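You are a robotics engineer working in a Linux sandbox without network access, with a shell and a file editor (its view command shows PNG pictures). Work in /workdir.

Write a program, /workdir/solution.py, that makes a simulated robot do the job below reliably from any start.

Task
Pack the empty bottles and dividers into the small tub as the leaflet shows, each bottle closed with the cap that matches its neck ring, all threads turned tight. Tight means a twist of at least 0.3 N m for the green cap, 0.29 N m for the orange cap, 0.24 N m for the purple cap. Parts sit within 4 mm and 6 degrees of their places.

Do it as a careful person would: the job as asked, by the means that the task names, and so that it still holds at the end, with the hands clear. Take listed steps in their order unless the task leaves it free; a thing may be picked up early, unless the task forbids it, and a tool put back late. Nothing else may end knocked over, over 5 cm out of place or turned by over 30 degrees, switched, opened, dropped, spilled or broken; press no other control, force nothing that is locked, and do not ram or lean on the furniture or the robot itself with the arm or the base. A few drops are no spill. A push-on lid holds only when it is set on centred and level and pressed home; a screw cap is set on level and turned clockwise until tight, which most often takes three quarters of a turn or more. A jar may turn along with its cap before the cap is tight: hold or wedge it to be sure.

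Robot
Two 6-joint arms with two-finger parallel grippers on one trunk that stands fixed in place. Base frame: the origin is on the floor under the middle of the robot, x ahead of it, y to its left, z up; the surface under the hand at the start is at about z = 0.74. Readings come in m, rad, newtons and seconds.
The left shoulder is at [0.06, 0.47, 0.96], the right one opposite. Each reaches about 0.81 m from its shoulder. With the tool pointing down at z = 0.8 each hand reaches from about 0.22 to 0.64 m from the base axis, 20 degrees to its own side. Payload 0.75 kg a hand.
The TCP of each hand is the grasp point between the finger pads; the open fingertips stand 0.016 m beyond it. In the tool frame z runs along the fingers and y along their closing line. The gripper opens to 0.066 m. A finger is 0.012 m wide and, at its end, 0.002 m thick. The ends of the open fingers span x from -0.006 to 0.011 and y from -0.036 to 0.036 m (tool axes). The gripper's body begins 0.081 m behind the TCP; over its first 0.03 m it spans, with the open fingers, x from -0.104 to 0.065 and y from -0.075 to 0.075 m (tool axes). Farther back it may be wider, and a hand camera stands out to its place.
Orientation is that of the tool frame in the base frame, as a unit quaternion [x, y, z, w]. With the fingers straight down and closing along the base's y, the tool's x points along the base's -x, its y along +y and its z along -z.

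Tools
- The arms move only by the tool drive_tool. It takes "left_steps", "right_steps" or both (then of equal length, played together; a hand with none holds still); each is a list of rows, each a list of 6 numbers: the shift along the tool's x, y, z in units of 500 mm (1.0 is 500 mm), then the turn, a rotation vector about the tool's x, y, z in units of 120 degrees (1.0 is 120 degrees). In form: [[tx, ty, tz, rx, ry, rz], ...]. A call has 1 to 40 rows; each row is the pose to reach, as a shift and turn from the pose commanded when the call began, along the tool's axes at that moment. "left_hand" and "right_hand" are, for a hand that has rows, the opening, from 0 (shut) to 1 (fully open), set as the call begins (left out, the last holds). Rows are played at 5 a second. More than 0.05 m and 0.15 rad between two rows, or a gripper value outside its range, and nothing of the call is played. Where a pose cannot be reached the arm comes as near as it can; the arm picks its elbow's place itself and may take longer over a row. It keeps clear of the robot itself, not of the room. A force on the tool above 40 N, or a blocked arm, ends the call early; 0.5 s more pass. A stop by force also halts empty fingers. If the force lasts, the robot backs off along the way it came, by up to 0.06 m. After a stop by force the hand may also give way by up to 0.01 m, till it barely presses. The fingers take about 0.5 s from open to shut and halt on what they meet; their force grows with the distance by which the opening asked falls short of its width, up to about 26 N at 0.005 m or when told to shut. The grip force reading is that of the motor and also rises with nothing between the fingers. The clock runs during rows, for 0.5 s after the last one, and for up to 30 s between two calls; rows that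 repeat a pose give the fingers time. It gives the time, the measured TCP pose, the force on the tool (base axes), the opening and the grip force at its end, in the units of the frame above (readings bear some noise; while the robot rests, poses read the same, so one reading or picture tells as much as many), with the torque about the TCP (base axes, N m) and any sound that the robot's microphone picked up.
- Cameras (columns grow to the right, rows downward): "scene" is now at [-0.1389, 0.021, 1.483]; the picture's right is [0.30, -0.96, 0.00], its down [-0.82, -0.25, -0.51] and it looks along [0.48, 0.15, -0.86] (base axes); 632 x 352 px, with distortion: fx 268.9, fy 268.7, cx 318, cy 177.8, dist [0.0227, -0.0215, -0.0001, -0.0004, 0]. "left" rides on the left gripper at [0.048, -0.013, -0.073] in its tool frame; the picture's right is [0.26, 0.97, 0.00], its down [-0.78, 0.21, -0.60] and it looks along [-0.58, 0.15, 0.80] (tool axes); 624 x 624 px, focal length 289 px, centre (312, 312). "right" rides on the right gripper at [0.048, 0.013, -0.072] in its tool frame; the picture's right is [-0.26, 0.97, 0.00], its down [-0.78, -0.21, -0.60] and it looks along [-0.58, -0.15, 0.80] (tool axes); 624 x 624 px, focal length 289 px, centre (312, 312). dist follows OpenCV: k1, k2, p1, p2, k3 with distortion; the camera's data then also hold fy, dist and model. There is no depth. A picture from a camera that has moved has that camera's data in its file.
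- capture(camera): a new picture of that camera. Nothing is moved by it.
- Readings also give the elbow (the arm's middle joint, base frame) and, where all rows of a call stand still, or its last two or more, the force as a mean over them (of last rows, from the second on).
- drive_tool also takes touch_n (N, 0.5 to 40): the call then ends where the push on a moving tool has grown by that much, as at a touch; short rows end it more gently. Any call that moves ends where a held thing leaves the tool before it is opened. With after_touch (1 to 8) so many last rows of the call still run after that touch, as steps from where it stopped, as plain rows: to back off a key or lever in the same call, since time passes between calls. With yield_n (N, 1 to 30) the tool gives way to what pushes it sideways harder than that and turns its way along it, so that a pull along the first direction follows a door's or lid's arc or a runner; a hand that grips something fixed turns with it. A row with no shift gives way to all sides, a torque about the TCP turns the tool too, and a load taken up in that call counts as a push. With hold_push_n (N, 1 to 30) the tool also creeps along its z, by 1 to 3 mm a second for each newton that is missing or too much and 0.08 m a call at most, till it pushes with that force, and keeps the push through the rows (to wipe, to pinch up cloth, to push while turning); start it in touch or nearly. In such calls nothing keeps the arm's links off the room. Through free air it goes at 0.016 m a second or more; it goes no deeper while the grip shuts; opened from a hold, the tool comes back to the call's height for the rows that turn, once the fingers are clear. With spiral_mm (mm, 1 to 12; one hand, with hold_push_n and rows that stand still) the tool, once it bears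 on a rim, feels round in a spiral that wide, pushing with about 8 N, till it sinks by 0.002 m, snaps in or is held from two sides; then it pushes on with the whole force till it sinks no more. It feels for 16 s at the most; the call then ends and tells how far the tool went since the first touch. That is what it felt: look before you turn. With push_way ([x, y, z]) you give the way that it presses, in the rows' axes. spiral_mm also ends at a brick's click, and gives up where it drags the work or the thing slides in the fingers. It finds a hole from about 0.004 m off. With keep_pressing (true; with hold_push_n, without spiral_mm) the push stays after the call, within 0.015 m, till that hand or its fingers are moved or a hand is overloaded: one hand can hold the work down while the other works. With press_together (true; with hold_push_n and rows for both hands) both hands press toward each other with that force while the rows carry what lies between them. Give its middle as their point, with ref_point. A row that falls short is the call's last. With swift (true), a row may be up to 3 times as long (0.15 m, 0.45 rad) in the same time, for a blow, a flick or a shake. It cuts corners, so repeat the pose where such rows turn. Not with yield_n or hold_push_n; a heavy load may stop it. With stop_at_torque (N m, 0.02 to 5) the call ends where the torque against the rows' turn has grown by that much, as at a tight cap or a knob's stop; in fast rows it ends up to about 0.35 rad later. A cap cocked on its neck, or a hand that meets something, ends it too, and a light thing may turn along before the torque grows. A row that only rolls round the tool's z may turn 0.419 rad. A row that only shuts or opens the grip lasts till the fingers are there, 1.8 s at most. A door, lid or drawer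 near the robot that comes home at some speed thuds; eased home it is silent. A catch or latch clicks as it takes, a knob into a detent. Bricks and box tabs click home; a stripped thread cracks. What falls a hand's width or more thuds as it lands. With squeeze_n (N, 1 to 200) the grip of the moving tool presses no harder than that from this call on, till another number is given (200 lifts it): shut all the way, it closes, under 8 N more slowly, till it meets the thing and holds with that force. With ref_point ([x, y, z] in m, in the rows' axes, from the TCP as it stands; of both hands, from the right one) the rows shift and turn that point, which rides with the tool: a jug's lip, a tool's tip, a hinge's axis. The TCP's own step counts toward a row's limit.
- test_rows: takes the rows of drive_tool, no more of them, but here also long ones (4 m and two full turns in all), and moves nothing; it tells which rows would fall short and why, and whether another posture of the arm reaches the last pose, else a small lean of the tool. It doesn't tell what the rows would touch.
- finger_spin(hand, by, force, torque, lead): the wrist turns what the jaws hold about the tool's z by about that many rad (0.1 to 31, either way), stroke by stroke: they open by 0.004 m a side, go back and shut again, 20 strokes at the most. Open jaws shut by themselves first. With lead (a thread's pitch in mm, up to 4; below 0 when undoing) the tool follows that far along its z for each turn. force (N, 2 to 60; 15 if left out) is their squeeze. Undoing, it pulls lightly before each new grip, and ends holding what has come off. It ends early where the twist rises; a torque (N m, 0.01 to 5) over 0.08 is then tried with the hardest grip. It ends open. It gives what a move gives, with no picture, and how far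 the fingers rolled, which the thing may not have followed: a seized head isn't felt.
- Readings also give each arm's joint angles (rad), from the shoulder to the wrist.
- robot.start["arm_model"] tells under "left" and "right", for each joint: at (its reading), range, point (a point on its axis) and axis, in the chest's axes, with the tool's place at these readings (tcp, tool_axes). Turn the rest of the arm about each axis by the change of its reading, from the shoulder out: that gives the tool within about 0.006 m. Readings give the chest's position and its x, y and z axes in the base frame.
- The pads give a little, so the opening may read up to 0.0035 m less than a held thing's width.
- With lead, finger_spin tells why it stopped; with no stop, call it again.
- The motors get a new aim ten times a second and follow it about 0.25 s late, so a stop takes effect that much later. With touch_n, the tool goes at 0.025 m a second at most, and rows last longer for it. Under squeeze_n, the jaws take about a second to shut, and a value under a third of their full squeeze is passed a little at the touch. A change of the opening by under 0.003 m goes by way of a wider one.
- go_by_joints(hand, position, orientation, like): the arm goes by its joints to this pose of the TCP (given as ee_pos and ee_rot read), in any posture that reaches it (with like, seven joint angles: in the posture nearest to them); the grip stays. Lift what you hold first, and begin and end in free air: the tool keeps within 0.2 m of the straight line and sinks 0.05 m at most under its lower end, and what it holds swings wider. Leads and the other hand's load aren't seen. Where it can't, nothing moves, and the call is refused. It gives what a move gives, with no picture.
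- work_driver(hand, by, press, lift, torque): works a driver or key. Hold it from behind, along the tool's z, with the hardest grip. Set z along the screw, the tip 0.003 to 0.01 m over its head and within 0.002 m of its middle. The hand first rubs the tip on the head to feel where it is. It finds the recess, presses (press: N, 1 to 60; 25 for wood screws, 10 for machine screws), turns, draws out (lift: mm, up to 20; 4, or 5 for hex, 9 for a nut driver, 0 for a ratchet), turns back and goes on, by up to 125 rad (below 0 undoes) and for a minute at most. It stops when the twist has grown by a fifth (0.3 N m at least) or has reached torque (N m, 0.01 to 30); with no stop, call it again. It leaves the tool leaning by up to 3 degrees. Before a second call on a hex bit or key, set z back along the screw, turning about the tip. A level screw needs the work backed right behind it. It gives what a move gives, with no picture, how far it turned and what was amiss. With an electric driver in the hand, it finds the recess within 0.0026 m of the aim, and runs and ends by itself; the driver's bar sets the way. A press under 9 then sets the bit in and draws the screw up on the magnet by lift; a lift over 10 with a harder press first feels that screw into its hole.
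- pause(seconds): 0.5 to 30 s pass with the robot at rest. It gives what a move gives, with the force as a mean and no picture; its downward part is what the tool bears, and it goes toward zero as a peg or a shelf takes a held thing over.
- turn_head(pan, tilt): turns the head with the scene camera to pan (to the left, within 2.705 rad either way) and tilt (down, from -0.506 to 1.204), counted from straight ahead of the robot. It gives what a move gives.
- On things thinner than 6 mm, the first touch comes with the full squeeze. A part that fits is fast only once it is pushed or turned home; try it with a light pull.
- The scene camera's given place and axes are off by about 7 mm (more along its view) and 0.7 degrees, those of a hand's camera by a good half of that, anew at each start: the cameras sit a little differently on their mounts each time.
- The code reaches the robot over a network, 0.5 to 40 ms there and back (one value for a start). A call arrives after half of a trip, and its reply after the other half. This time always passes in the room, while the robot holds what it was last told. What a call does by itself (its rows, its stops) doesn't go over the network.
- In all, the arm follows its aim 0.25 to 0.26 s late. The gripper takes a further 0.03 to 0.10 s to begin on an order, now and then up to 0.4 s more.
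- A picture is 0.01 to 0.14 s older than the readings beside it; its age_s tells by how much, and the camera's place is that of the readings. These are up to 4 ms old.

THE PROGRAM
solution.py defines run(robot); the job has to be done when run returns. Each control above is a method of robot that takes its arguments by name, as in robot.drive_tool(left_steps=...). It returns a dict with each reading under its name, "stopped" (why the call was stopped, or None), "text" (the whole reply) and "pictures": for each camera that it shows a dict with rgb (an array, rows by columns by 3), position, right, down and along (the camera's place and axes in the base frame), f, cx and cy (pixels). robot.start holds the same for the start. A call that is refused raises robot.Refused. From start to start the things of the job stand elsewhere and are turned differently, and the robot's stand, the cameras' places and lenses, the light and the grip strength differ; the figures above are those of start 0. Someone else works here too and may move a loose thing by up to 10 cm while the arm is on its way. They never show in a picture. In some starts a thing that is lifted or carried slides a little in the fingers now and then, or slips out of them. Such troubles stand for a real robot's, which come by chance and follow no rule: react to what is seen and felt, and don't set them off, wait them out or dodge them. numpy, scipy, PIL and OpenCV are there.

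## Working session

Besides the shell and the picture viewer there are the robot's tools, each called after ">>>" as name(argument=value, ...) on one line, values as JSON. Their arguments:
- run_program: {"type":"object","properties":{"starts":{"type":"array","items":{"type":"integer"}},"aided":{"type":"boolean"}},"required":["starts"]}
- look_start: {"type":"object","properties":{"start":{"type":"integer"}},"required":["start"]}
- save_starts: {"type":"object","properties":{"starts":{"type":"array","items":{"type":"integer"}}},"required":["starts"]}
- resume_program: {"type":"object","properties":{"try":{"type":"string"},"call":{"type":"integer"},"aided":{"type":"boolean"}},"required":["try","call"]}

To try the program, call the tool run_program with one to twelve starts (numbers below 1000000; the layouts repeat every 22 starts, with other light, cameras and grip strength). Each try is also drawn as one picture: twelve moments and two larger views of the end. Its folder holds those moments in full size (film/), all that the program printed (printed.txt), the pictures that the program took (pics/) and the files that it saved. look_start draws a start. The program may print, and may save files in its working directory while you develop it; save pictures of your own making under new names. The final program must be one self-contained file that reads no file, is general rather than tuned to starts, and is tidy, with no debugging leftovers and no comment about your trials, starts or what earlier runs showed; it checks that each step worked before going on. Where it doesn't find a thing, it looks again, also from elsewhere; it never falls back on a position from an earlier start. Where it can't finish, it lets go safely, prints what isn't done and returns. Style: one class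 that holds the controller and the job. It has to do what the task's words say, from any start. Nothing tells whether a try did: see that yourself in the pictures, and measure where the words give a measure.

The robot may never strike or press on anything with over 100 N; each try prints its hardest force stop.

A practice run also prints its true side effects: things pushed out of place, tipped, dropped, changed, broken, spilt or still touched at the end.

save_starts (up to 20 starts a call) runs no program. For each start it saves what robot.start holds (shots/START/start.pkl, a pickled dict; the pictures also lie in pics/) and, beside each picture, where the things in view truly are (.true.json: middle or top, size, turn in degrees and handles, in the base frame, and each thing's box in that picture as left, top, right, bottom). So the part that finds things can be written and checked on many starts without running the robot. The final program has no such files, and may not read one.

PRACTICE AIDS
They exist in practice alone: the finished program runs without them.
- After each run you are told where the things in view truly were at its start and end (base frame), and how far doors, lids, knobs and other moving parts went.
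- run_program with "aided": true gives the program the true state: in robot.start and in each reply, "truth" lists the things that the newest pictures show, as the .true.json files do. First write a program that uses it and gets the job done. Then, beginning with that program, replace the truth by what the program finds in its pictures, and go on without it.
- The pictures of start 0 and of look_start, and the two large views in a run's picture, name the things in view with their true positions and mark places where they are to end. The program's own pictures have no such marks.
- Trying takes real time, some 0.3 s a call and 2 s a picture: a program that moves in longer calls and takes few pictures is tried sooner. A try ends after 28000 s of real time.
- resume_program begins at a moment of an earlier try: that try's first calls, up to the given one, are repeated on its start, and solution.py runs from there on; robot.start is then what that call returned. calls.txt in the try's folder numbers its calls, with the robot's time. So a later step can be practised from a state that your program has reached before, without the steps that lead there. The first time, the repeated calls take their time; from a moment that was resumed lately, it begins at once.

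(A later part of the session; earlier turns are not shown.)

>>> run_program(starts=[18,19,20,21,22,28,29,30,31,34,35,37], aided=true)

```text
start 18: the program ran to its end; ended at 1798 s after 1064 calls; force stops 0; side effects: none; picture: runs/030_start18/film.png
truly, at the start (base frame, m): small tub middle [0.61, 0.092, 0.785], turned -84.0 degrees; long divider middle [0.457, 0.084, 0.796], turned -81.0 degrees; short divider middle [0.386, 0.074, 0.796], turned -81.0 degrees; short divider middle [0.421, 0.079, 0.796], turned -81.0 degrees; small lime bottle middle [0.574, 0.287, 0.767], turned 88.0 degrees; small lime bottle middle [0.566, -0.265, 0.767], turned 87.0 degrees; small peach bottle middle [0.581, -0.172, 0.767], turned -92.0 degrees; small peach bottle middle [0.753, 0.41, 0.767], turned -99.0 degrees; small cherry bottle middle [0.546, 0.388, 0.767], turned 89.0 degrees; small cherry bottle middle [0.574, -0.081, 0.767], turned 92.0 degrees; green cap middle [0.346, -0.185, 0.747], turned -95.0 degrees; green cap middle [0.383, 0.303, 0.747], turned -89.0 degrees; orange cap middle [0.4, 0.47, 0.747], turned -90.0 degrees; orange cap middle [0.443, -0.107, 0.747], turned -102.0 degrees; purple cap middle [0.363, -0.277, 0.747], turned -92.0 degrees; purple cap middle [0.371, 0.373, 0.747], turned -89.0 degrees
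truly, at the end (base frame, m): small tub middle [0.407, -0.186, 0.785], turned 28.0 degrees; long divider middle [0.407, -0.186, 0.792], turned 28.0 degrees; short divider middle [0.436, -0.17, 0.792], turned 118.0 degrees; short divider middle [0.377, -0.201, 0.792], turned 118.0 degrees; small lime bottle middle [0.481, -0.183, 0.838], turned 103.0 degrees; small lime bottle middle [0.451, -0.124, 0.838], turned -108.0 degrees; small peach bottle middle [0.392, -0.156, 0.838], turned -27.0 degrees; small peach bottle middle [0.424, -0.213, 0.838], turned 103.0 degrees; small cherry bottle middle [0.363, -0.243, 0.838], turned 112.0 degrees; small cherry bottle middle [0.333, -0.188, 0.838], turned -27.0 degrees; green cap middle [0.481, -0.183, 0.928], turned -138.0 degrees; green cap middle [0.451, -0.124, 0.928], turned 70.0 degrees; orange cap middle [0.392, -0.156, 0.928], turned 33.0 degrees; orange cap middle [0.424, -0.213, 0.928], turned 106.0 degrees; purple cap middle [0.363, -0.243, 0.928], turned 97.0 degrees; purple cap middle [0.333, -0.188, 0.928], turned 61.0 degrees

start 19: the program ran to its end; ended at 654 s after 383 calls; force stops 0; side effects: none; picture: runs/030_start19/film.png
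truly, at the start (base frame, m): small tub middle [0.593, -0.091, 0.785], turned -155.0 degrees; long divider middle [0.382, -0.104, 0.796], turned -64.0 degrees; short divider middle [0.317, -0.135, 0.796], turned -64.0 degrees; short divider middle [0.35, -0.119, 0.796], turned -64.0 degrees; small lime bottle middle [0.538, 0.082, 0.767], turned 90.0 degrees; small lime bottle middle [0.495, -0.513, 0.767], turned 81.0 degrees; small peach bottle middle [0.501, -0.387, 0.767], turned -92.0 degrees; small peach bottle middle [0.578, 0.296, 0.767], turned -88.0 degrees; small cherry bottle middle [0.531, 0.183, 0.767], turned 87.0 degrees; small cherry bottle middle [0.578, -0.274, 0.767], turned 94.0 degrees; green cap middle [0.327, -0.397, 0.747], turned -93.0 degrees; green cap middle [0.371, 0.071, 0.747], turned -95.0 degrees; orange cap middle [0.324, 0.256, 0.747], turned -90.0 degrees; orange cap middle [0.37, -0.269, 0.747], turned -91.0 degrees; purple cap middle [0.317, -0.472, 0.747], turned -94.0 degrees; purple cap middle [0.358, 0.172, 0.747], turned -87.0 degrees
truly, at the end (base frame, m): small tub middle [0.399, 0.193, 0.785], turned 150.0 degrees; long divider middle [0.399, 0.193, 0.792], turned -30.0 degrees; short divider middle [0.577, 0.125, 0.788], turned 0.0 degrees; short divider middle [0.427, 0.177, 0.792], turned 60.0 degrees; small lime bottle middle [0.518, 0.388, 0.767], turned -73.0 degrees; small lime bottle middle [0.495, -0.513, 0.767], turned 81.0 degrees; small peach bottle middle [0.501, -0.387, 0.767], turned -92.0 degrees; small peach bottle middle [0.578, 0.296, 0.767], turned -88.0 degrees; small cherry bottle middle [0.414, 0.492, 0.767], turned -110.0 degrees; small cherry bottle middle [0.578, -0.274, 0.767], turned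 94.0 degrees; green cap middle [0.327, -0.397, 0.747], turned -93.0 degrees; green cap middle [0.571, 0.502, 0.747], turned -50.0 degrees; orange cap middle [0.313, 0.46, 0.747], turned 14.0 degrees; orange cap middle [0.37, -0.269, 0.747], turned -91.0 degrees; purple cap middle [0.317, -0.472, 0.747], turned -94.0 degrees; purple cap middle [0.371, 0.427, 0.747], turned -39.0 degrees
Stopped early: a short divider does not go into the tub.
Not done: a short divider is not in its place.
Not done: a green bottle is not in its place.
Not done: a orange bottle is not in its place.
Not done: a purple bottle is not in its place.
Not done: a green bottle is not in its place.
Not done: a orange bottle is not in its place.
Not done: a purple bottle is not in its place.
Not done: a green cap is not in its place.
Not done: a orange cap is not in its place.
Not done: a purple cap is not in its place.
Not done: a green cap is not in its place.
Not done: a orange cap is not in its place.
Not done: a purple cap is not in its place.

start 20: the program ran to its end; ended at 1875 s after 1119 calls; force stops 0; side effects: none; picture: runs/030_start20/film.png
truly, at the start (base frame, m): small tub middle [0.564, 0.056, 0.785], turned 96.0 degrees; long divider middle [0.418, 0.092, 0.796], turned -96.0 degrees; short divider middle [0.347, 0.099, 0.796], turned -96.0 degrees; short divider middle [0.383, 0.095, 0.796], turned -96.0 degrees; small lime bottle middle [0.522, 0.243, 0.767], turned 92.0 degrees; small lime bottle middle [0.572, -0.327, 0.767], turned 94.0 degrees; small peach bottle middle [0.603, -0.224, 0.767], turned -87.0 degrees; small peach bottle middle [0.652, 0.478, 0.767], turned -98.0 degrees; small cherry bottle middle [0.512, 0.34, 0.767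], turned 91.0 degrees; small cherry bottle middle [0.52, -0.123, 0.767], turned 89.0 degrees; green cap middle [0.327, -0.242, 0.747], turned -91.0 degrees; green cap middle [0.321, 0.215, 0.747], turned -82.0 degrees; orange cap middle [0.372, 0.402, 0.747], turned -85.0 degrees; orange cap middle [0.35, -0.044, 0.747], turned -101.0 degrees; purple cap middle [0.344, -0.328, 0.747], turned -90.0 degrees; purple cap middle [0.341, 0.342, 0.747], turned -92.0 degrees
truly, at the end (base frame, m): small tub middle [0.381, -0.185, 0.785], turned -160.0 degrees; long divider middle [0.382, -0.184, 0.792], turned 20.0 degrees; short divider middle [0.412, -0.174, 0.792], turned 110.0 degrees; short divider middle [0.351, -0.196, 0.792], turned 110.0 degrees; small lime bottle middle [0.456, -0.193, 0.838], turned 95.0 degrees; small lime bottle middle [0.432, -0.13, 0.838], turned -82.0 degrees; small peach bottle middle [0.371, -0.152, 0.838], turned -55.0 degrees; small peach bottle middle [0.393, -0.214, 0.838], turned 95.0 degrees; small cherry bottle middle [0.333, -0.237, 0.838], turned 117.0 degrees; small cherry bottle middle [0.309, -0.175, 0.838], turned -56.0 degrees; green cap middle [0.456, -0.193, 0.928], turned -96.0 degrees; green cap middle [0.432, -0.13, 0.928], turned 4.0 degrees; orange cap middle [0.371, -0.152, 0.928], turned -30.0 degrees; orange cap middle [0.393, -0.214, 0.928], turned 139.0 degrees; purple cap middle [0.333, -0.237, 0.928], turned 48.0 degrees; purple cap middle [0.309, -0.175, 0.928], turned -21.0 degrees

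start 21: the program ran to its end; ended at 1895 s after 1130 calls; force stops 0; side effects: none; picture: runs/030_start21/film.png
truly, at the start (base frame, m): small tub middle [0.539, -0.043, 0.785], turned -63.0 degrees; long divider middle [0.364, -0.026, 0.796], turned -120.0 degrees; short divider middle [0.301, 0.01, 0.796], turned -120.0 degrees; short divider middle [0.332, -0.008, 0.796], turned -120.0 degrees; small lime bottle middle [0.479, 0.14, 0.767], turned 93.0 degrees; small lime bottle middle [0.442, -0.443, 0.767], turned 83.0 degrees; small peach bottle middle [0.43, -0.337, 0.767], turned -92.0 degrees; small peach bottle middle [0.511, 0.337, 0.767], turned -85.0 degrees; small cherry bottle middle [0.474, 0.235, 0.767], turned 91.0 degrees; small cherry bottle middle [0.518, -0.233, 0.767], turned 91.0 degrees; green cap middle [0.295, -0.35, 0.747], turned -90.0 degrees; green cap middle [0.302, 0.137, 0.747], turned -93.0 degrees; orange cap middle [0.244, 0.303, 0.747], turned -90.0 degrees; orange cap middle [0.337, -0.24, 0.747], turned -88.0 degrees; purple cap middle [0.31, -0.435, 0.747], turned -90.0 degrees; purple cap middle [0.322, 0.225, 0.747], turned -90.0 degrees
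truly, at the end (base frame, m): small tub middle [0.365, 0.18, 0.785], turned 154.0 degrees; long divider middle [0.365, 0.181, 0.792], turned -26.0 degrees; short divider middle [0.335, 0.194, 0.792], turned 64.0 degrees; short divider middle [0.394, 0.166, 0.792], turned 64.0 degrees; small lime bottle middle [0.293, 0.179, 0.838], turned 138.0 degrees; small lime bottle middle [0.319, 0.239, 0.838], turned -100.0 degrees; small peach bottle middle [0.38, 0.21, 0.838], turned -134.0 degrees; small peach bottle middle [0.352, 0.15, 0.838], turned 106.0 degrees; small cherry bottle middle [0.41, 0.122, 0.838], turned 130.0 degrees; small cherry bottle middle [0.44, 0.181, 0.838], turned -111.0 degrees; green cap middle [0.293, 0.179, 0.928], turned -17.0 degrees; green cap middle [0.319, 0.239, 0.928], turned -55.0 degrees; orange cap middle [0.38, 0.21, 0.928], turned -134.0 degrees; orange cap middle [0.352, 0.15, 0.928], turned -35.0 degrees; purple cap middle [0.41, 0.122, 0.928], turned -2.0 degrees; purple cap middle [0.44, 0.181, 0.928], turned 104.0 degrees

start 22: the program ran to its end; ended at 1932 s after 1161 calls; force stops 0; side effects: none; picture: runs/030_start22/film.png
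truly, at the start (base frame, m): small tub middle [0.526, 0.101, 0.785], turned 82.0 degrees; long divider middle [0.393, 0.101, 0.796], turned -103.0 degrees; short divider middle [0.323, 0.117, 0.796], turned -103.0 degrees; short divider middle [0.358, 0.109, 0.796], turned -103.0 degrees; small lime bottle middle [0.494, 0.286, 0.767], turned 95.0 degrees; small lime bottle middle [0.571, -0.323, 0.767], turned 89.0 degrees; small peach bottle middle [0.483, -0.188, 0.767], turned -92.0 degrees; small peach bottle middle [0.53, 0.51, 0.767], turned -90.0 degrees; small cherry bottle middle [0.534, 0.383, 0.767], turned 90.0 degrees; small cherry bottle middle [0.522, -0.071, 0.767], turned 90.0 degrees; green cap middle [0.326, -0.209, 0.747], turned -88.0 degrees; green cap middle [0.363, 0.237, 0.747], turned -87.0 degrees; orange cap middle [0.303, 0.454, 0.747], turned -90.0 degrees; orange cap middle [0.305, -0.049, 0.747], turned -93.0 degrees; purple cap middle [0.357, -0.284, 0.747], turned -91.0 degrees; purple cap middle [0.329, 0.388, 0.747], turned -91.0 degrees
truly, at the end (base frame, m): small tub middle [0.387, -0.171, 0.785], turned -157.0 degrees; long divider middle [0.387, -0.172, 0.792], turned 23.0 degrees; short divider middle [0.417, -0.159, 0.792], turned 113.0 degrees; short divider middle [0.356, -0.184, 0.792], turned 113.0 degrees; small lime bottle middle [0.459, -0.176, 0.838], turned 151.0 degrees; small lime bottle middle [0.436, -0.114, 0.838], turned -53.0 degrees; small peach bottle middle [0.375, -0.14, 0.838], turned -54.0 degrees; small peach bottle middle [0.401, -0.2, 0.838], turned 98.0 degrees; small cherry bottle middle [0.34, -0.226, 0.838], turned 122.0 degrees; small cherry bottle middle [0.314, -0.165, 0.838],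 turned -49.0 degrees; green cap middle [0.459, -0.176, 0.928], turned -144.0 degrees; green cap middle [0.436, -0.114, 0.928], turned 0.0 degrees; orange cap middle [0.375, -0.14, 0.928], turned -46.0 degrees; orange cap middle [0.401, -0.2, 0.928], turned 132.0 degrees; purple cap middle [0.34, -0.226, 0.928], turned 84.0 degrees; purple cap middle [0.314, -0.165, 0.928], turned -27.0 degrees

start 28: the program ran to its end; ended at 1317 s after 740 calls; force stops 0; side effects: none; picture: runs/030_start28/film.png
truly, at the start (base frame, m): small tub middle [0.645, -0.083, 0.785], turned 96.0 degrees; long divider middle [0.394, -0.09, 0.796], turned -117.0 degrees; short divider middle [0.33, -0.057, 0.796], turned -117.0 degrees; short divider middle [0.362, -0.074, 0.796], turned -117.0 degrees; small lime bottle middle [0.504, 0.092, 0.767], turned 93.0 degrees; small lime bottle middle [0.57, -0.486, 0.767], turned 94.0 degrees; small peach bottle middle [0.515, -0.38, 0.767], turned -91.0 degrees; small peach bottle middle [0.522, 0.288, 0.767], turned -89.0 degrees; small cherry bottle middle [0.524, 0.185, 0.767], turned 91.0 degrees; small cherry bottle middle [0.492, -0.266, 0.767], turned 86.0 degrees; green cap middle [0.317, -0.396, 0.747], turned -90.0 degrees; green cap middle [0.318, 0.055, 0.747], turned -82.0 degrees; orange cap middle [0.322, 0.258, 0.747], turned -89.0 degrees; orange cap middle [0.306, -0.275, 0.747], turned -92.0 degrees; purple cap middle [0.36, -0.485, 0.747], turned -90.0 degrees; purple cap middle [0.332, 0.205, 0.747], turned -95.0 degrees
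truly, at the end (base frame, m): small tub middle [0.381, 0.169, 0.785], turned -29.0 degrees; long divider middle [0.381, 0.168, 0.792], turned 151.0 degrees; short divider middle [0.352, 0.184, 0.792], turned 61.0 degrees; short divider middle [0.41, 0.153, 0.792], turned 61.0 degrees; small lime bottle middle [0.307, 0.174, 0.838], turned 135.0 degrees; small lime bottle middle [0.338, 0.229, 0.838], turned -85.0 degrees; small peach bottle middle [0.397, 0.193, 0.838], turned -139.0 degrees; small peach bottle middle [0.363, 0.143, 0.838], turned 126.0 degrees; small cherry bottle middle [0.421, 0.111, 0.838], turned 76.0 degrees; small cherry bottle middle [0.454, 0.165, 0.838], turned -104.0 degrees; green cap middle [0.317, -0.396, 0.747], turned -90.0 degrees; green cap middle [0.338, 0.229, 0.928], turned 15.0 degrees; orange cap middle [0.397, 0.193, 0.928], turned 43.0 degrees; orange cap middle [0.306, -0.275, 0.747], turned -92.0 degrees; purple cap middle [0.36, -0.485, 0.747], turned -90.0 degrees; purple cap middle [0.454, 0.165, 0.928], turned 163.0 degrees
Stopped early: the tub could not be brought into reach.
Not done: a purple cap is not in its place.
Not done: a green cap is not in its place.
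Not done: a orange cap is not in its place.

start 29: the program ran to its end; ended at 1954 s after 1126 calls; force stops 0; side effects: none; picture: runs/030_start29/film.png
truly, at the start (base frame, m): small tub middle [0.548, -0.003, 0.785], turned 179.0 degrees; long divider middle [0.376, -0.011, 0.796], turned -70.0 degrees; short divider middle [0.309, -0.036, 0.796], turned -70.0 degrees; short divider middle [0.343, -0.023, 0.796], turned -70.0 degrees; small lime bottle middle [0.558, 0.145, 0.767], turned 90.0 degrees; small lime bottle middle [0.648, -0.391, 0.767], turned 99.0 degrees; small peach bottle middle [0.586, -0.24, 0.767], turned -85.0 degrees; small peach bottle middle [0.562, 0.368, 0.767], turned -94.0 degrees; small cherry bottle middle [0.496, 0.258, 0.767], turned 100.0 degrees; small cherry bottle middle [0.569, -0.138, 0.767], turned 93.0 degrees; green cap middle [0.349, -0.335, 0.747], turned -93.0 degrees; green cap middle [0.348, 0.125, 0.747], turned -77.0 degrees; orange cap middle [0.324, 0.373, 0.747], turned -83.0 degrees; orange cap middle [0.294, -0.172, 0.747], turned -97.0 degrees; purple cap middle [0.438, -0.429, 0.747], turned -81.0 degrees; purple cap middle [0.353, 0.31, 0.747], turned -88.0 degrees
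truly, at the end (base frame, m): small tub middle [0.375, 0.171, 0.785], turned -30.0 degrees; long divider middle [0.375, 0.172, 0.792], turned 150.0 degrees; short divider middle [0.403, 0.155, 0.792], turned 60.0 degrees; short divider middle [0.346, 0.188, 0.792], turned 60.0 degrees; small lime bottle middle [0.414, 0.11, 0.838], turned 135.0 degrees; small lime bottle middle [0.447, 0.167, 0.838], turned -85.0 degrees; small peach bottle middle [0.393, 0.2, 0.838], turned -76.0 degrees; small peach bottle middle [0.358, 0.143, 0.838], turned 74.0 degrees; small cherry bottle middle [0.302, 0.176, 0.838], turned 74.0 degrees; small cherry bottle middle [0.335, 0.232, 0.838], turned -102.0 degrees; green cap middle [0.414, 0.11, 0.928], turned -130.0 degrees; green cap middle [0.447, 0.167, 0.928], turned -22.0 degrees; orange cap middle [0.393, 0.2, 0.928], turned 112.0 degrees; orange cap middle [0.358, 0.143, 0.928], turned -175.0 degrees; purple cap middle [0.302, 0.176, 0.928], turned -132.0 degrees; purple cap middle [0.335, 0.232, 0.928], turned 89.0 degrees

start 30: the program ran to its end; ended at 1988 s after 1171 calls; force stops 1, the hardest at 42 N; side effects: none; picture: runs/030_start30/film.png
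truly, at the start (base frame, m): small tub middle [0.56, -0.108, 0.785], turned 13.0 degrees; long divider middle [0.387, -0.052, 0.796], turned -97.0 degrees; short divider middle [0.316, -0.043, 0.796], turned -97.0 degrees; short divider middle [0.351, -0.047, 0.796], turned -97.0 degrees; small lime bottle middle [0.568, 0.071, 0.767], turned 92.0 degrees; small lime bottle middle [0.617, -0.489, 0.767], turned 89.0 degrees; small peach bottle middle [0.62, -0.369, 0.767], turned -87.0 degrees; small peach bottle middle [0.573, 0.344, 0.767], turned -85.0 degrees; small cherry bottle middle [0.579, 0.163, 0.767], turned 89.0 degrees; small cherry bottle middle [0.563, -0.265, 0.767], turned 95.0 degrees; green cap middle [0.374, -0.415, 0.747], turned -91.0 degrees; green cap middle [0.416, 0.073, 0.747], turned -87.0 degrees; orange cap middle [0.385, 0.255, 0.747], turned -85.0 degrees; orange cap middle [0.394, -0.231, 0.747], turned -88.0 degrees; purple cap middle [0.39, -0.501, 0.747], turned -92.0 degrees; purple cap middle [0.33, 0.175, 0.747], turned -86.0 degrees
truly, at the end (base frame, m): small tub middle [0.373, 0.166, 0.785], turned 150.0 degrees; long divider middle [0.373, 0.165, 0.792], turned 150.0 degrees; short divider middle [0.401, 0.15, 0.792], turned 60.0 degrees; short divider middle [0.345, 0.182, 0.792], turned 60.0 degrees; small lime bottle middle [0.416, 0.107, 0.838], turned 135.0 degrees; small lime bottle middle [0.447, 0.163, 0.838], turned -75.0 degrees; small peach bottle middle [0.39, 0.195, 0.838], turned -75.0 degrees; small peach bottle middle [0.356, 0.136, 0.838], turned 46.0 degrees; small cherry bottle middle [0.302, 0.172, 0.838], turned 71.0 degrees; small cherry bottle middle [0.334, 0.226, 0.838], turned -105.0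 degrees; green cap middle [0.416, 0.107, 0.928], turned -113.0 degrees; green cap middle [0.447, 0.163, 0.928], turned 85.0 degrees; orange cap middle [0.39, 0.195, 0.928], turned -169.0 degrees; orange cap middle [0.356, 0.136, 0.928], turned -152.0 degrees; purple cap middle [0.302, 0.172, 0.928], turned -134.0 degrees; purple cap middle [0.334, 0.226, 0.928], turned 155.0 degrees

start 31: the program ran to its end; ended at 1675 s after 972 calls; force stops 0; side effects: none; picture: runs/030_start31/film.png
truly, at the start (base frame, m): small tub middle [0.574, 0.025, 0.785], turned 9.0 degrees; long divider middle [0.373, 0.089, 0.796], turned -88.0 degrees; short divider middle [0.301, 0.087, 0.796], turned -88.0 degrees; short divider middle [0.337, 0.088, 0.796], turned -88.0 degrees; small lime bottle middle [0.507, 0.222, 0.767], turned 91.0 degrees; small lime bottle middle [0.521, -0.353, 0.767], turned 90.0 degrees; small peach bottle middle [0.591, -0.265, 0.767], turned -88.0 degrees; small peach bottle middle [0.542, 0.432, 0.767], turned -92.0 degrees; small cherry bottle middle [0.534, 0.325, 0.767], turned 91.0 degrees; small cherry bottle middle [0.557, -0.119, 0.767], turned 97.0 degrees; green cap middle [0.304, -0.26, 0.747], turned -92.0 degrees; green cap middle [0.311, 0.206, 0.747], turned -86.0 degrees; orange cap middle [0.368, 0.363, 0.747], turned -86.0 degrees; orange cap middle [0.295, -0.118, 0.747], turned -95.0 degrees; purple cap middle [0.366, -0.343, 0.747], turned -90.0 degrees; purple cap middle [0.315, 0.316, 0.747], turned -84.0 degrees
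truly, at the end (base frame, m): small tub middle [0.39, -0.178, 0.785], turned -156.0 degrees; long divider middle [0.39, -0.178, 0.792], turned 24.0 degrees; short divider middle [0.42, -0.164, 0.792], turned 114.0 degrees; short divider middle [0.36, -0.191, 0.792], turned 114.0 degrees; small lime bottle middle [0.464, -0.179, 0.838], turned 97.0 degrees; small lime bottle middle [0.435, -0.119, 0.838], turned -48.0 degrees; small peach bottle middle [0.376, -0.149, 0.838], turned -26.0 degrees; small peach bottle middle [0.404, -0.205, 0.838], turned 100.0 degrees; small cherry bottle middle [0.346, -0.233, 0.838], turned 110.0 degrees; small cherry bottle middle [0.317, -0.172, 0.838], turned -36.0 degrees; green cap middle [0.464, -0.179, 0.928], turned -96.0 degrees; green cap middle [0.435, -0.119, 0.928], turned 4.0 degrees; orange cap middle [0.376, -0.149, 0.928], turned -23.0 degrees; orange cap middle [0.404, -0.205, 0.928], turned 120.0 degrees; purple cap middle [0.346, -0.233, 0.928], turned 158.0 degrees; purple cap middle [0.317, -0.172, 0.928], turned -8.0 degrees

start 34: the program ran to its end; ended at 2033 s after 1224 calls; force stops 0; side effects: none; picture: runs/030_start34/film.png
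truly, at the start (base frame, m): small tub middle [0.563, 0.119, 0.785], turned -93.0 degrees; long divider middle [0.384, 0.046, 0.796], turned -82.0 degrees; short divider middle [0.313, 0.036, 0.796], turned -82.0 degrees; short divider middle [0.349, 0.041, 0.796], turned -82.0 degrees; small lime bottle middle [0.564, 0.285, 0.767], turned 90.0 degrees; small lime bottle middle [0.505, -0.304, 0.767], turned 86.0 degrees; small peach bottle middle [0.548, -0.192, 0.767], turned -86.0 degrees; small peach bottle middle [0.459, 0.488, 0.767], turned -80.0 degrees; small cherry bottle middle [0.492, 0.386, 0.767], turned 91.0 degrees; small cherry bottle middle [0.54, -0.064, 0.767], turned 90.0 degrees; green cap middle [0.358, -0.196, 0.747], turned -93.0 degrees; green cap middle [0.327, 0.266, 0.747], turned -90.0 degrees; orange cap middle [0.297, 0.426, 0.747], turned -84.0 degrees; orange cap middle [0.333, -0.101, 0.747], turned -83.0 degrees; purple cap middle [0.333, -0.285, 0.747], turned -90.0 degrees; purple cap middle [0.352, 0.397, 0.747], turned -91.0 degrees
truly, at the end (base frame, m): small tub middle [0.395, -0.178, 0.785], turned 21.0 degrees; long divider middle [0.395, -0.179, 0.792], turned 21.0 degrees; short divider middle [0.425, -0.166, 0.792], turned 111.0 degrees; short divider middle [0.365, -0.19, 0.792], turned 111.0 degrees; small lime bottle middle [0.467, -0.182, 0.838], turned 126.0 degrees; small lime bottle middle [0.443, -0.124, 0.838], turned -79.0 degrees; small peach bottle middle [0.384, -0.146, 0.838], turned -54.0 degrees; small peach bottle middle [0.408, -0.206, 0.838], turned 126.0 degrees; small cherry bottle middle [0.348, -0.23, 0.838], turned 124.0 degrees; small cherry bottle middle [0.324, -0.17, 0.838],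 turned -55.0 degrees; green cap middle [0.467, -0.182, 0.928], turned -163.0 degrees; green cap middle [0.443, -0.124, 0.928], turned 107.0 degrees; orange cap middle [0.384, -0.146, 0.928], turned 66.0 degrees; orange cap middle [0.408, -0.206, 0.928], turned 150.0 degrees; purple cap middle [0.348, -0.23, 0.928], turned 79.0 degrees; purple cap middle [0.324, -0.17, 0.928], turned 60.0 degrees

start 35: the program ran to its end; ended at 1292 s after 742 calls; force stops 0; side effects: none; picture: runs/030_start35/film.png
truly, at the start (base frame, m): small tub middle [0.499, 0.003, 0.785], turned -103.0 degrees; long divider middle [0.345, -0.013, 0.796], turned -82.0 degrees; short divider middle [0.274, -0.023, 0.796], turned -82.0 degrees; short divider middle [0.31, -0.018, 0.796], turned -82.0 degrees; small lime bottle middle [0.456, 0.193, 0.767], turned 94.0 degrees; small lime bottle middle [0.486, -0.363, 0.767], turned 92.0 degrees; small peach bottle middle [0.513, -0.269, 0.767], turned -90.0 degrees; small peach bottle middle [0.561, 0.394, 0.767], turned -96.0 degrees; small cherry bottle middle [0.454, 0.287, 0.767], turned 89.0 degrees; small cherry bottle middle [0.447, -0.178, 0.767], turned 90.0 degrees; green cap middle [0.277, -0.298, 0.747], turned -89.0 degrees; green cap middle [0.258, 0.189, 0.747], turned -84.0 degrees; orange cap middle [0.314, 0.367, 0.747], turned -88.0 degrees; orange cap middle [0.276, -0.138, 0.747], turned -99.0 degrees; purple cap middle [0.27, -0.377, 0.747], turned -92.0 degrees; purple cap middle [0.259, 0.283, 0.747], turned -91.0 degrees
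truly, at the end (base frame, m): small tub middle [0.372, 0.165, 0.785], turned 151.0 degrees; long divider middle [0.371, 0.164, 0.792], turned 151.0 degrees; short divider middle [0.343, 0.181, 0.792], turned 61.0 degrees; short divider middle [0.4, 0.149, 0.792], turned 60.0 degrees; small lime bottle middle [0.296, 0.169, 0.838], turned 115.0 degrees; small lime bottle middle [0.33, 0.223, 0.838], turned -130.0 degrees; small peach bottle middle [0.387, 0.19, 0.838], turned -140.0 degrees; small peach bottle middle [0.353, 0.138, 0.838], turned 97.0 degrees; small cherry bottle middle [0.409, 0.103, 0.838], turned 136.0 degrees; small cherry bottle middle [0.443, 0.161, 0.838], turned -109.0 degrees; green cap middle [0.277, -0.298, 0.747], turned -89.0 degrees; green cap middle [0.33, 0.223, 0.928], turned 158.0 degrees; orange cap middle [0.387, 0.19, 0.928], turned 87.0 degrees; orange cap middle [0.276, -0.138, 0.747], turned -99.0 degrees; purple cap middle [0.27, -0.377, 0.747], turned -92.0 degrees; purple cap middle [0.443, 0.161, 0.928], turned 81.0 degrees
Stopped early: the tub could not be brought into reach.
Not done: a purple cap is not in its place.
Not done: a green cap is not in its place.
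Not done: a orange cap is not in its place.

start 37: the program ran to its end; ended at 1728 s after 1029 calls; force stops 0; side effects: none; picture: runs/030_start37/film.png
truly, at the start (base frame, m): small tub middle [0.504, -0.045, 0.785], turned -92.0 degrees; long divider middle [0.349, -0.088, 0.796], turned -88.0 degrees; short divider middle [0.277, -0.091, 0.796], turned -88.0 degrees; short divider middle [0.313, -0.09, 0.796], turned -88.0 degrees; small lime bottle middle [0.493, 0.138, 0.767], turned 88.0 degrees; small lime bottle middle [0.469, -0.451, 0.767], turned 80.0 degrees; small peach bottle middle [0.399, -0.335, 0.767], turned -100.0 degrees; small peach bottle middle [0.474, 0.345, 0.767], turned -84.0 degrees; small cherry bottle middle [0.492, 0.236, 0.767], turned 90.0 degrees; small cherry bottle middle [0.478, -0.233, 0.767], turned 89.0 degrees; green cap middle [0.268, -0.334, 0.747], turned -95.0 degrees; green cap middle [0.356, 0.136, 0.747], turned -96.0 degrees; orange cap middle [0.309, 0.326, 0.747], turned -98.0 degrees; orange cap middle [0.312, -0.236, 0.747], turned -87.0 degrees; purple cap middle [0.321, -0.432, 0.747], turned -91.0 degrees; purple cap middle [0.298, 0.232, 0.747], turned -92.0 degrees
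truly, at the end (base frame, m): small tub middle [0.375, 0.166, 0.785], turned 151.0 degrees; long divider middle [0.375, 0.166, 0.792], turned 151.0 degrees; short divider middle [0.346, 0.181, 0.792], turned 61.0 degrees; short divider middle [0.403, 0.15, 0.792], turned 61.0 degrees; small lime bottle middle [0.302, 0.171, 0.838], turned 109.0 degrees; small lime bottle middle [0.336, 0.226, 0.838], turned -73.0 degrees; small peach bottle middle [0.393, 0.195, 0.838], turned -106.0 degrees; small peach bottle middle [0.359, 0.138, 0.838], turned 133.0 degrees; small cherry bottle middle [0.418, 0.106, 0.838], turned 114.0 degrees; small cherry bottle middle [0.451, 0.163, 0.838], turned -104.0 degrees; green cap middle [0.302, 0.171, 0.928], turned -43.0 degrees; green cap middle [0.336, 0.226, 0.928], turned -164.0 degrees; orange cap middle [0.393, 0.195, 0.928], turned 21.0 degrees; orange cap middle [0.359, 0.138, 0.928], turned -74.0 degrees; purple cap middle [0.418, 0.106, 0.928], turned -37.0 degrees; purple cap middle [0.451, 0.163, 0.928], turned 99.0 degrees
```

```bash
cd /workdir; ls; wc -l src/*; cat v/rnd.txt | tail -30; ps aux | grep python | head
```

```text
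b2.py
base.py
boxfit.py
build.py
ca.py
crop.py
cs.py
dbg.py
design.py
e1.py
e10.py
e2.py
e3.py
e4.py
e5.py
e6.py
e7.py
e8.py
e9.py
ev.py
ev2.py
ev3.py
g1.py
g2.py
g3.py
g4.py
g5.py
g6.py
g7.py
g8.py
g9.py
h1.py
ins.py
kin.py
lay.py
lg.sh
lib.py
mem.py
mont.py
mv.py
pics
plan_test.py
pt.sh
pv.py
rnd.py
rp.py
runs
sfm.py
sfm0.pkl
sfm9.pkl
shots
sl.py
solution.py
src
st.py
start0
t
tg.py
tr.py
v
v1.py
v2.py
v3.py
v4.py
   178 src/a_geometry.py
   155 src/b_things.py
   238 src/c_pictures.py
    80 src/d_search.py
    37 src/k_class.py
   267 src/m_motion.py
   291 src/n_seeing.py
   273 src/p_handling.py
   162 src/q_tub.py
    33 src/r_dividers.py
    28 src/s_bottles.py
   191 src/t_caps.py
   106 src/u_finish.py
    73 src/z_dev.py
     2 src/z_run.py
  2114 total
190 l edge 0.312 487 0 3.7 
191 l edge 0.238 458 0 3.9 
192 r edge 0.239 506 0 3.9 
193 r edge 0.255 500 0 3.8 
194 r edge 0.315 525 -0.018 3.7 
195 l edge 0.208 485 0 3.9 
196 r edge 0.301 491 0 3.4 
197 r edge 0.246 469 0 5.2 
198 r edge 0.263 493 0 3.8 
199 r edge 0.315 529 0 2.6 
200 r edge 0.269 481 0 3.4 
201 l edge 0.299 490 0 3.4 
202 l edge 0.241 496 0 3.9 
203 l edge 0.315 471 0 3.3 
204 l edge 0.252 508 0 3.9 
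205 l edge 0.260 473 0 3.8 
206 l edge 0.277 483 0 3.1 
207 r edge 0.220 490 0 3.9 
208 r edge 0.265 460 0 3.4 
209 r edge 0.242 478 -0.001 4.3 
210 r edge 0.253 500 -0.0 3.9 
211 l edge 0.208 452 -0.005 3.9 
212 l edge 0.314 14 0 0 RuntimeError('the green bottle could not be moved') <module> pack_dividers pack bring_tub clear_way put_aside
213 l edge 0.219 467 0 3.9 
214 r edge 0.208 502 0 3.9 
215 r edge 0.280 516 0 3.1 
216 r edge 0.315 515 -0.001 3.7 
217 l edge 0.257 479 0 3.8 
218 r edge 0.307 486 -0.001 3.7 
219 l edge 0.231 493 0 3.9 
agent     8500  0.0  0.0   4320  2704 ?        S    18:38   0:00 grep python
```

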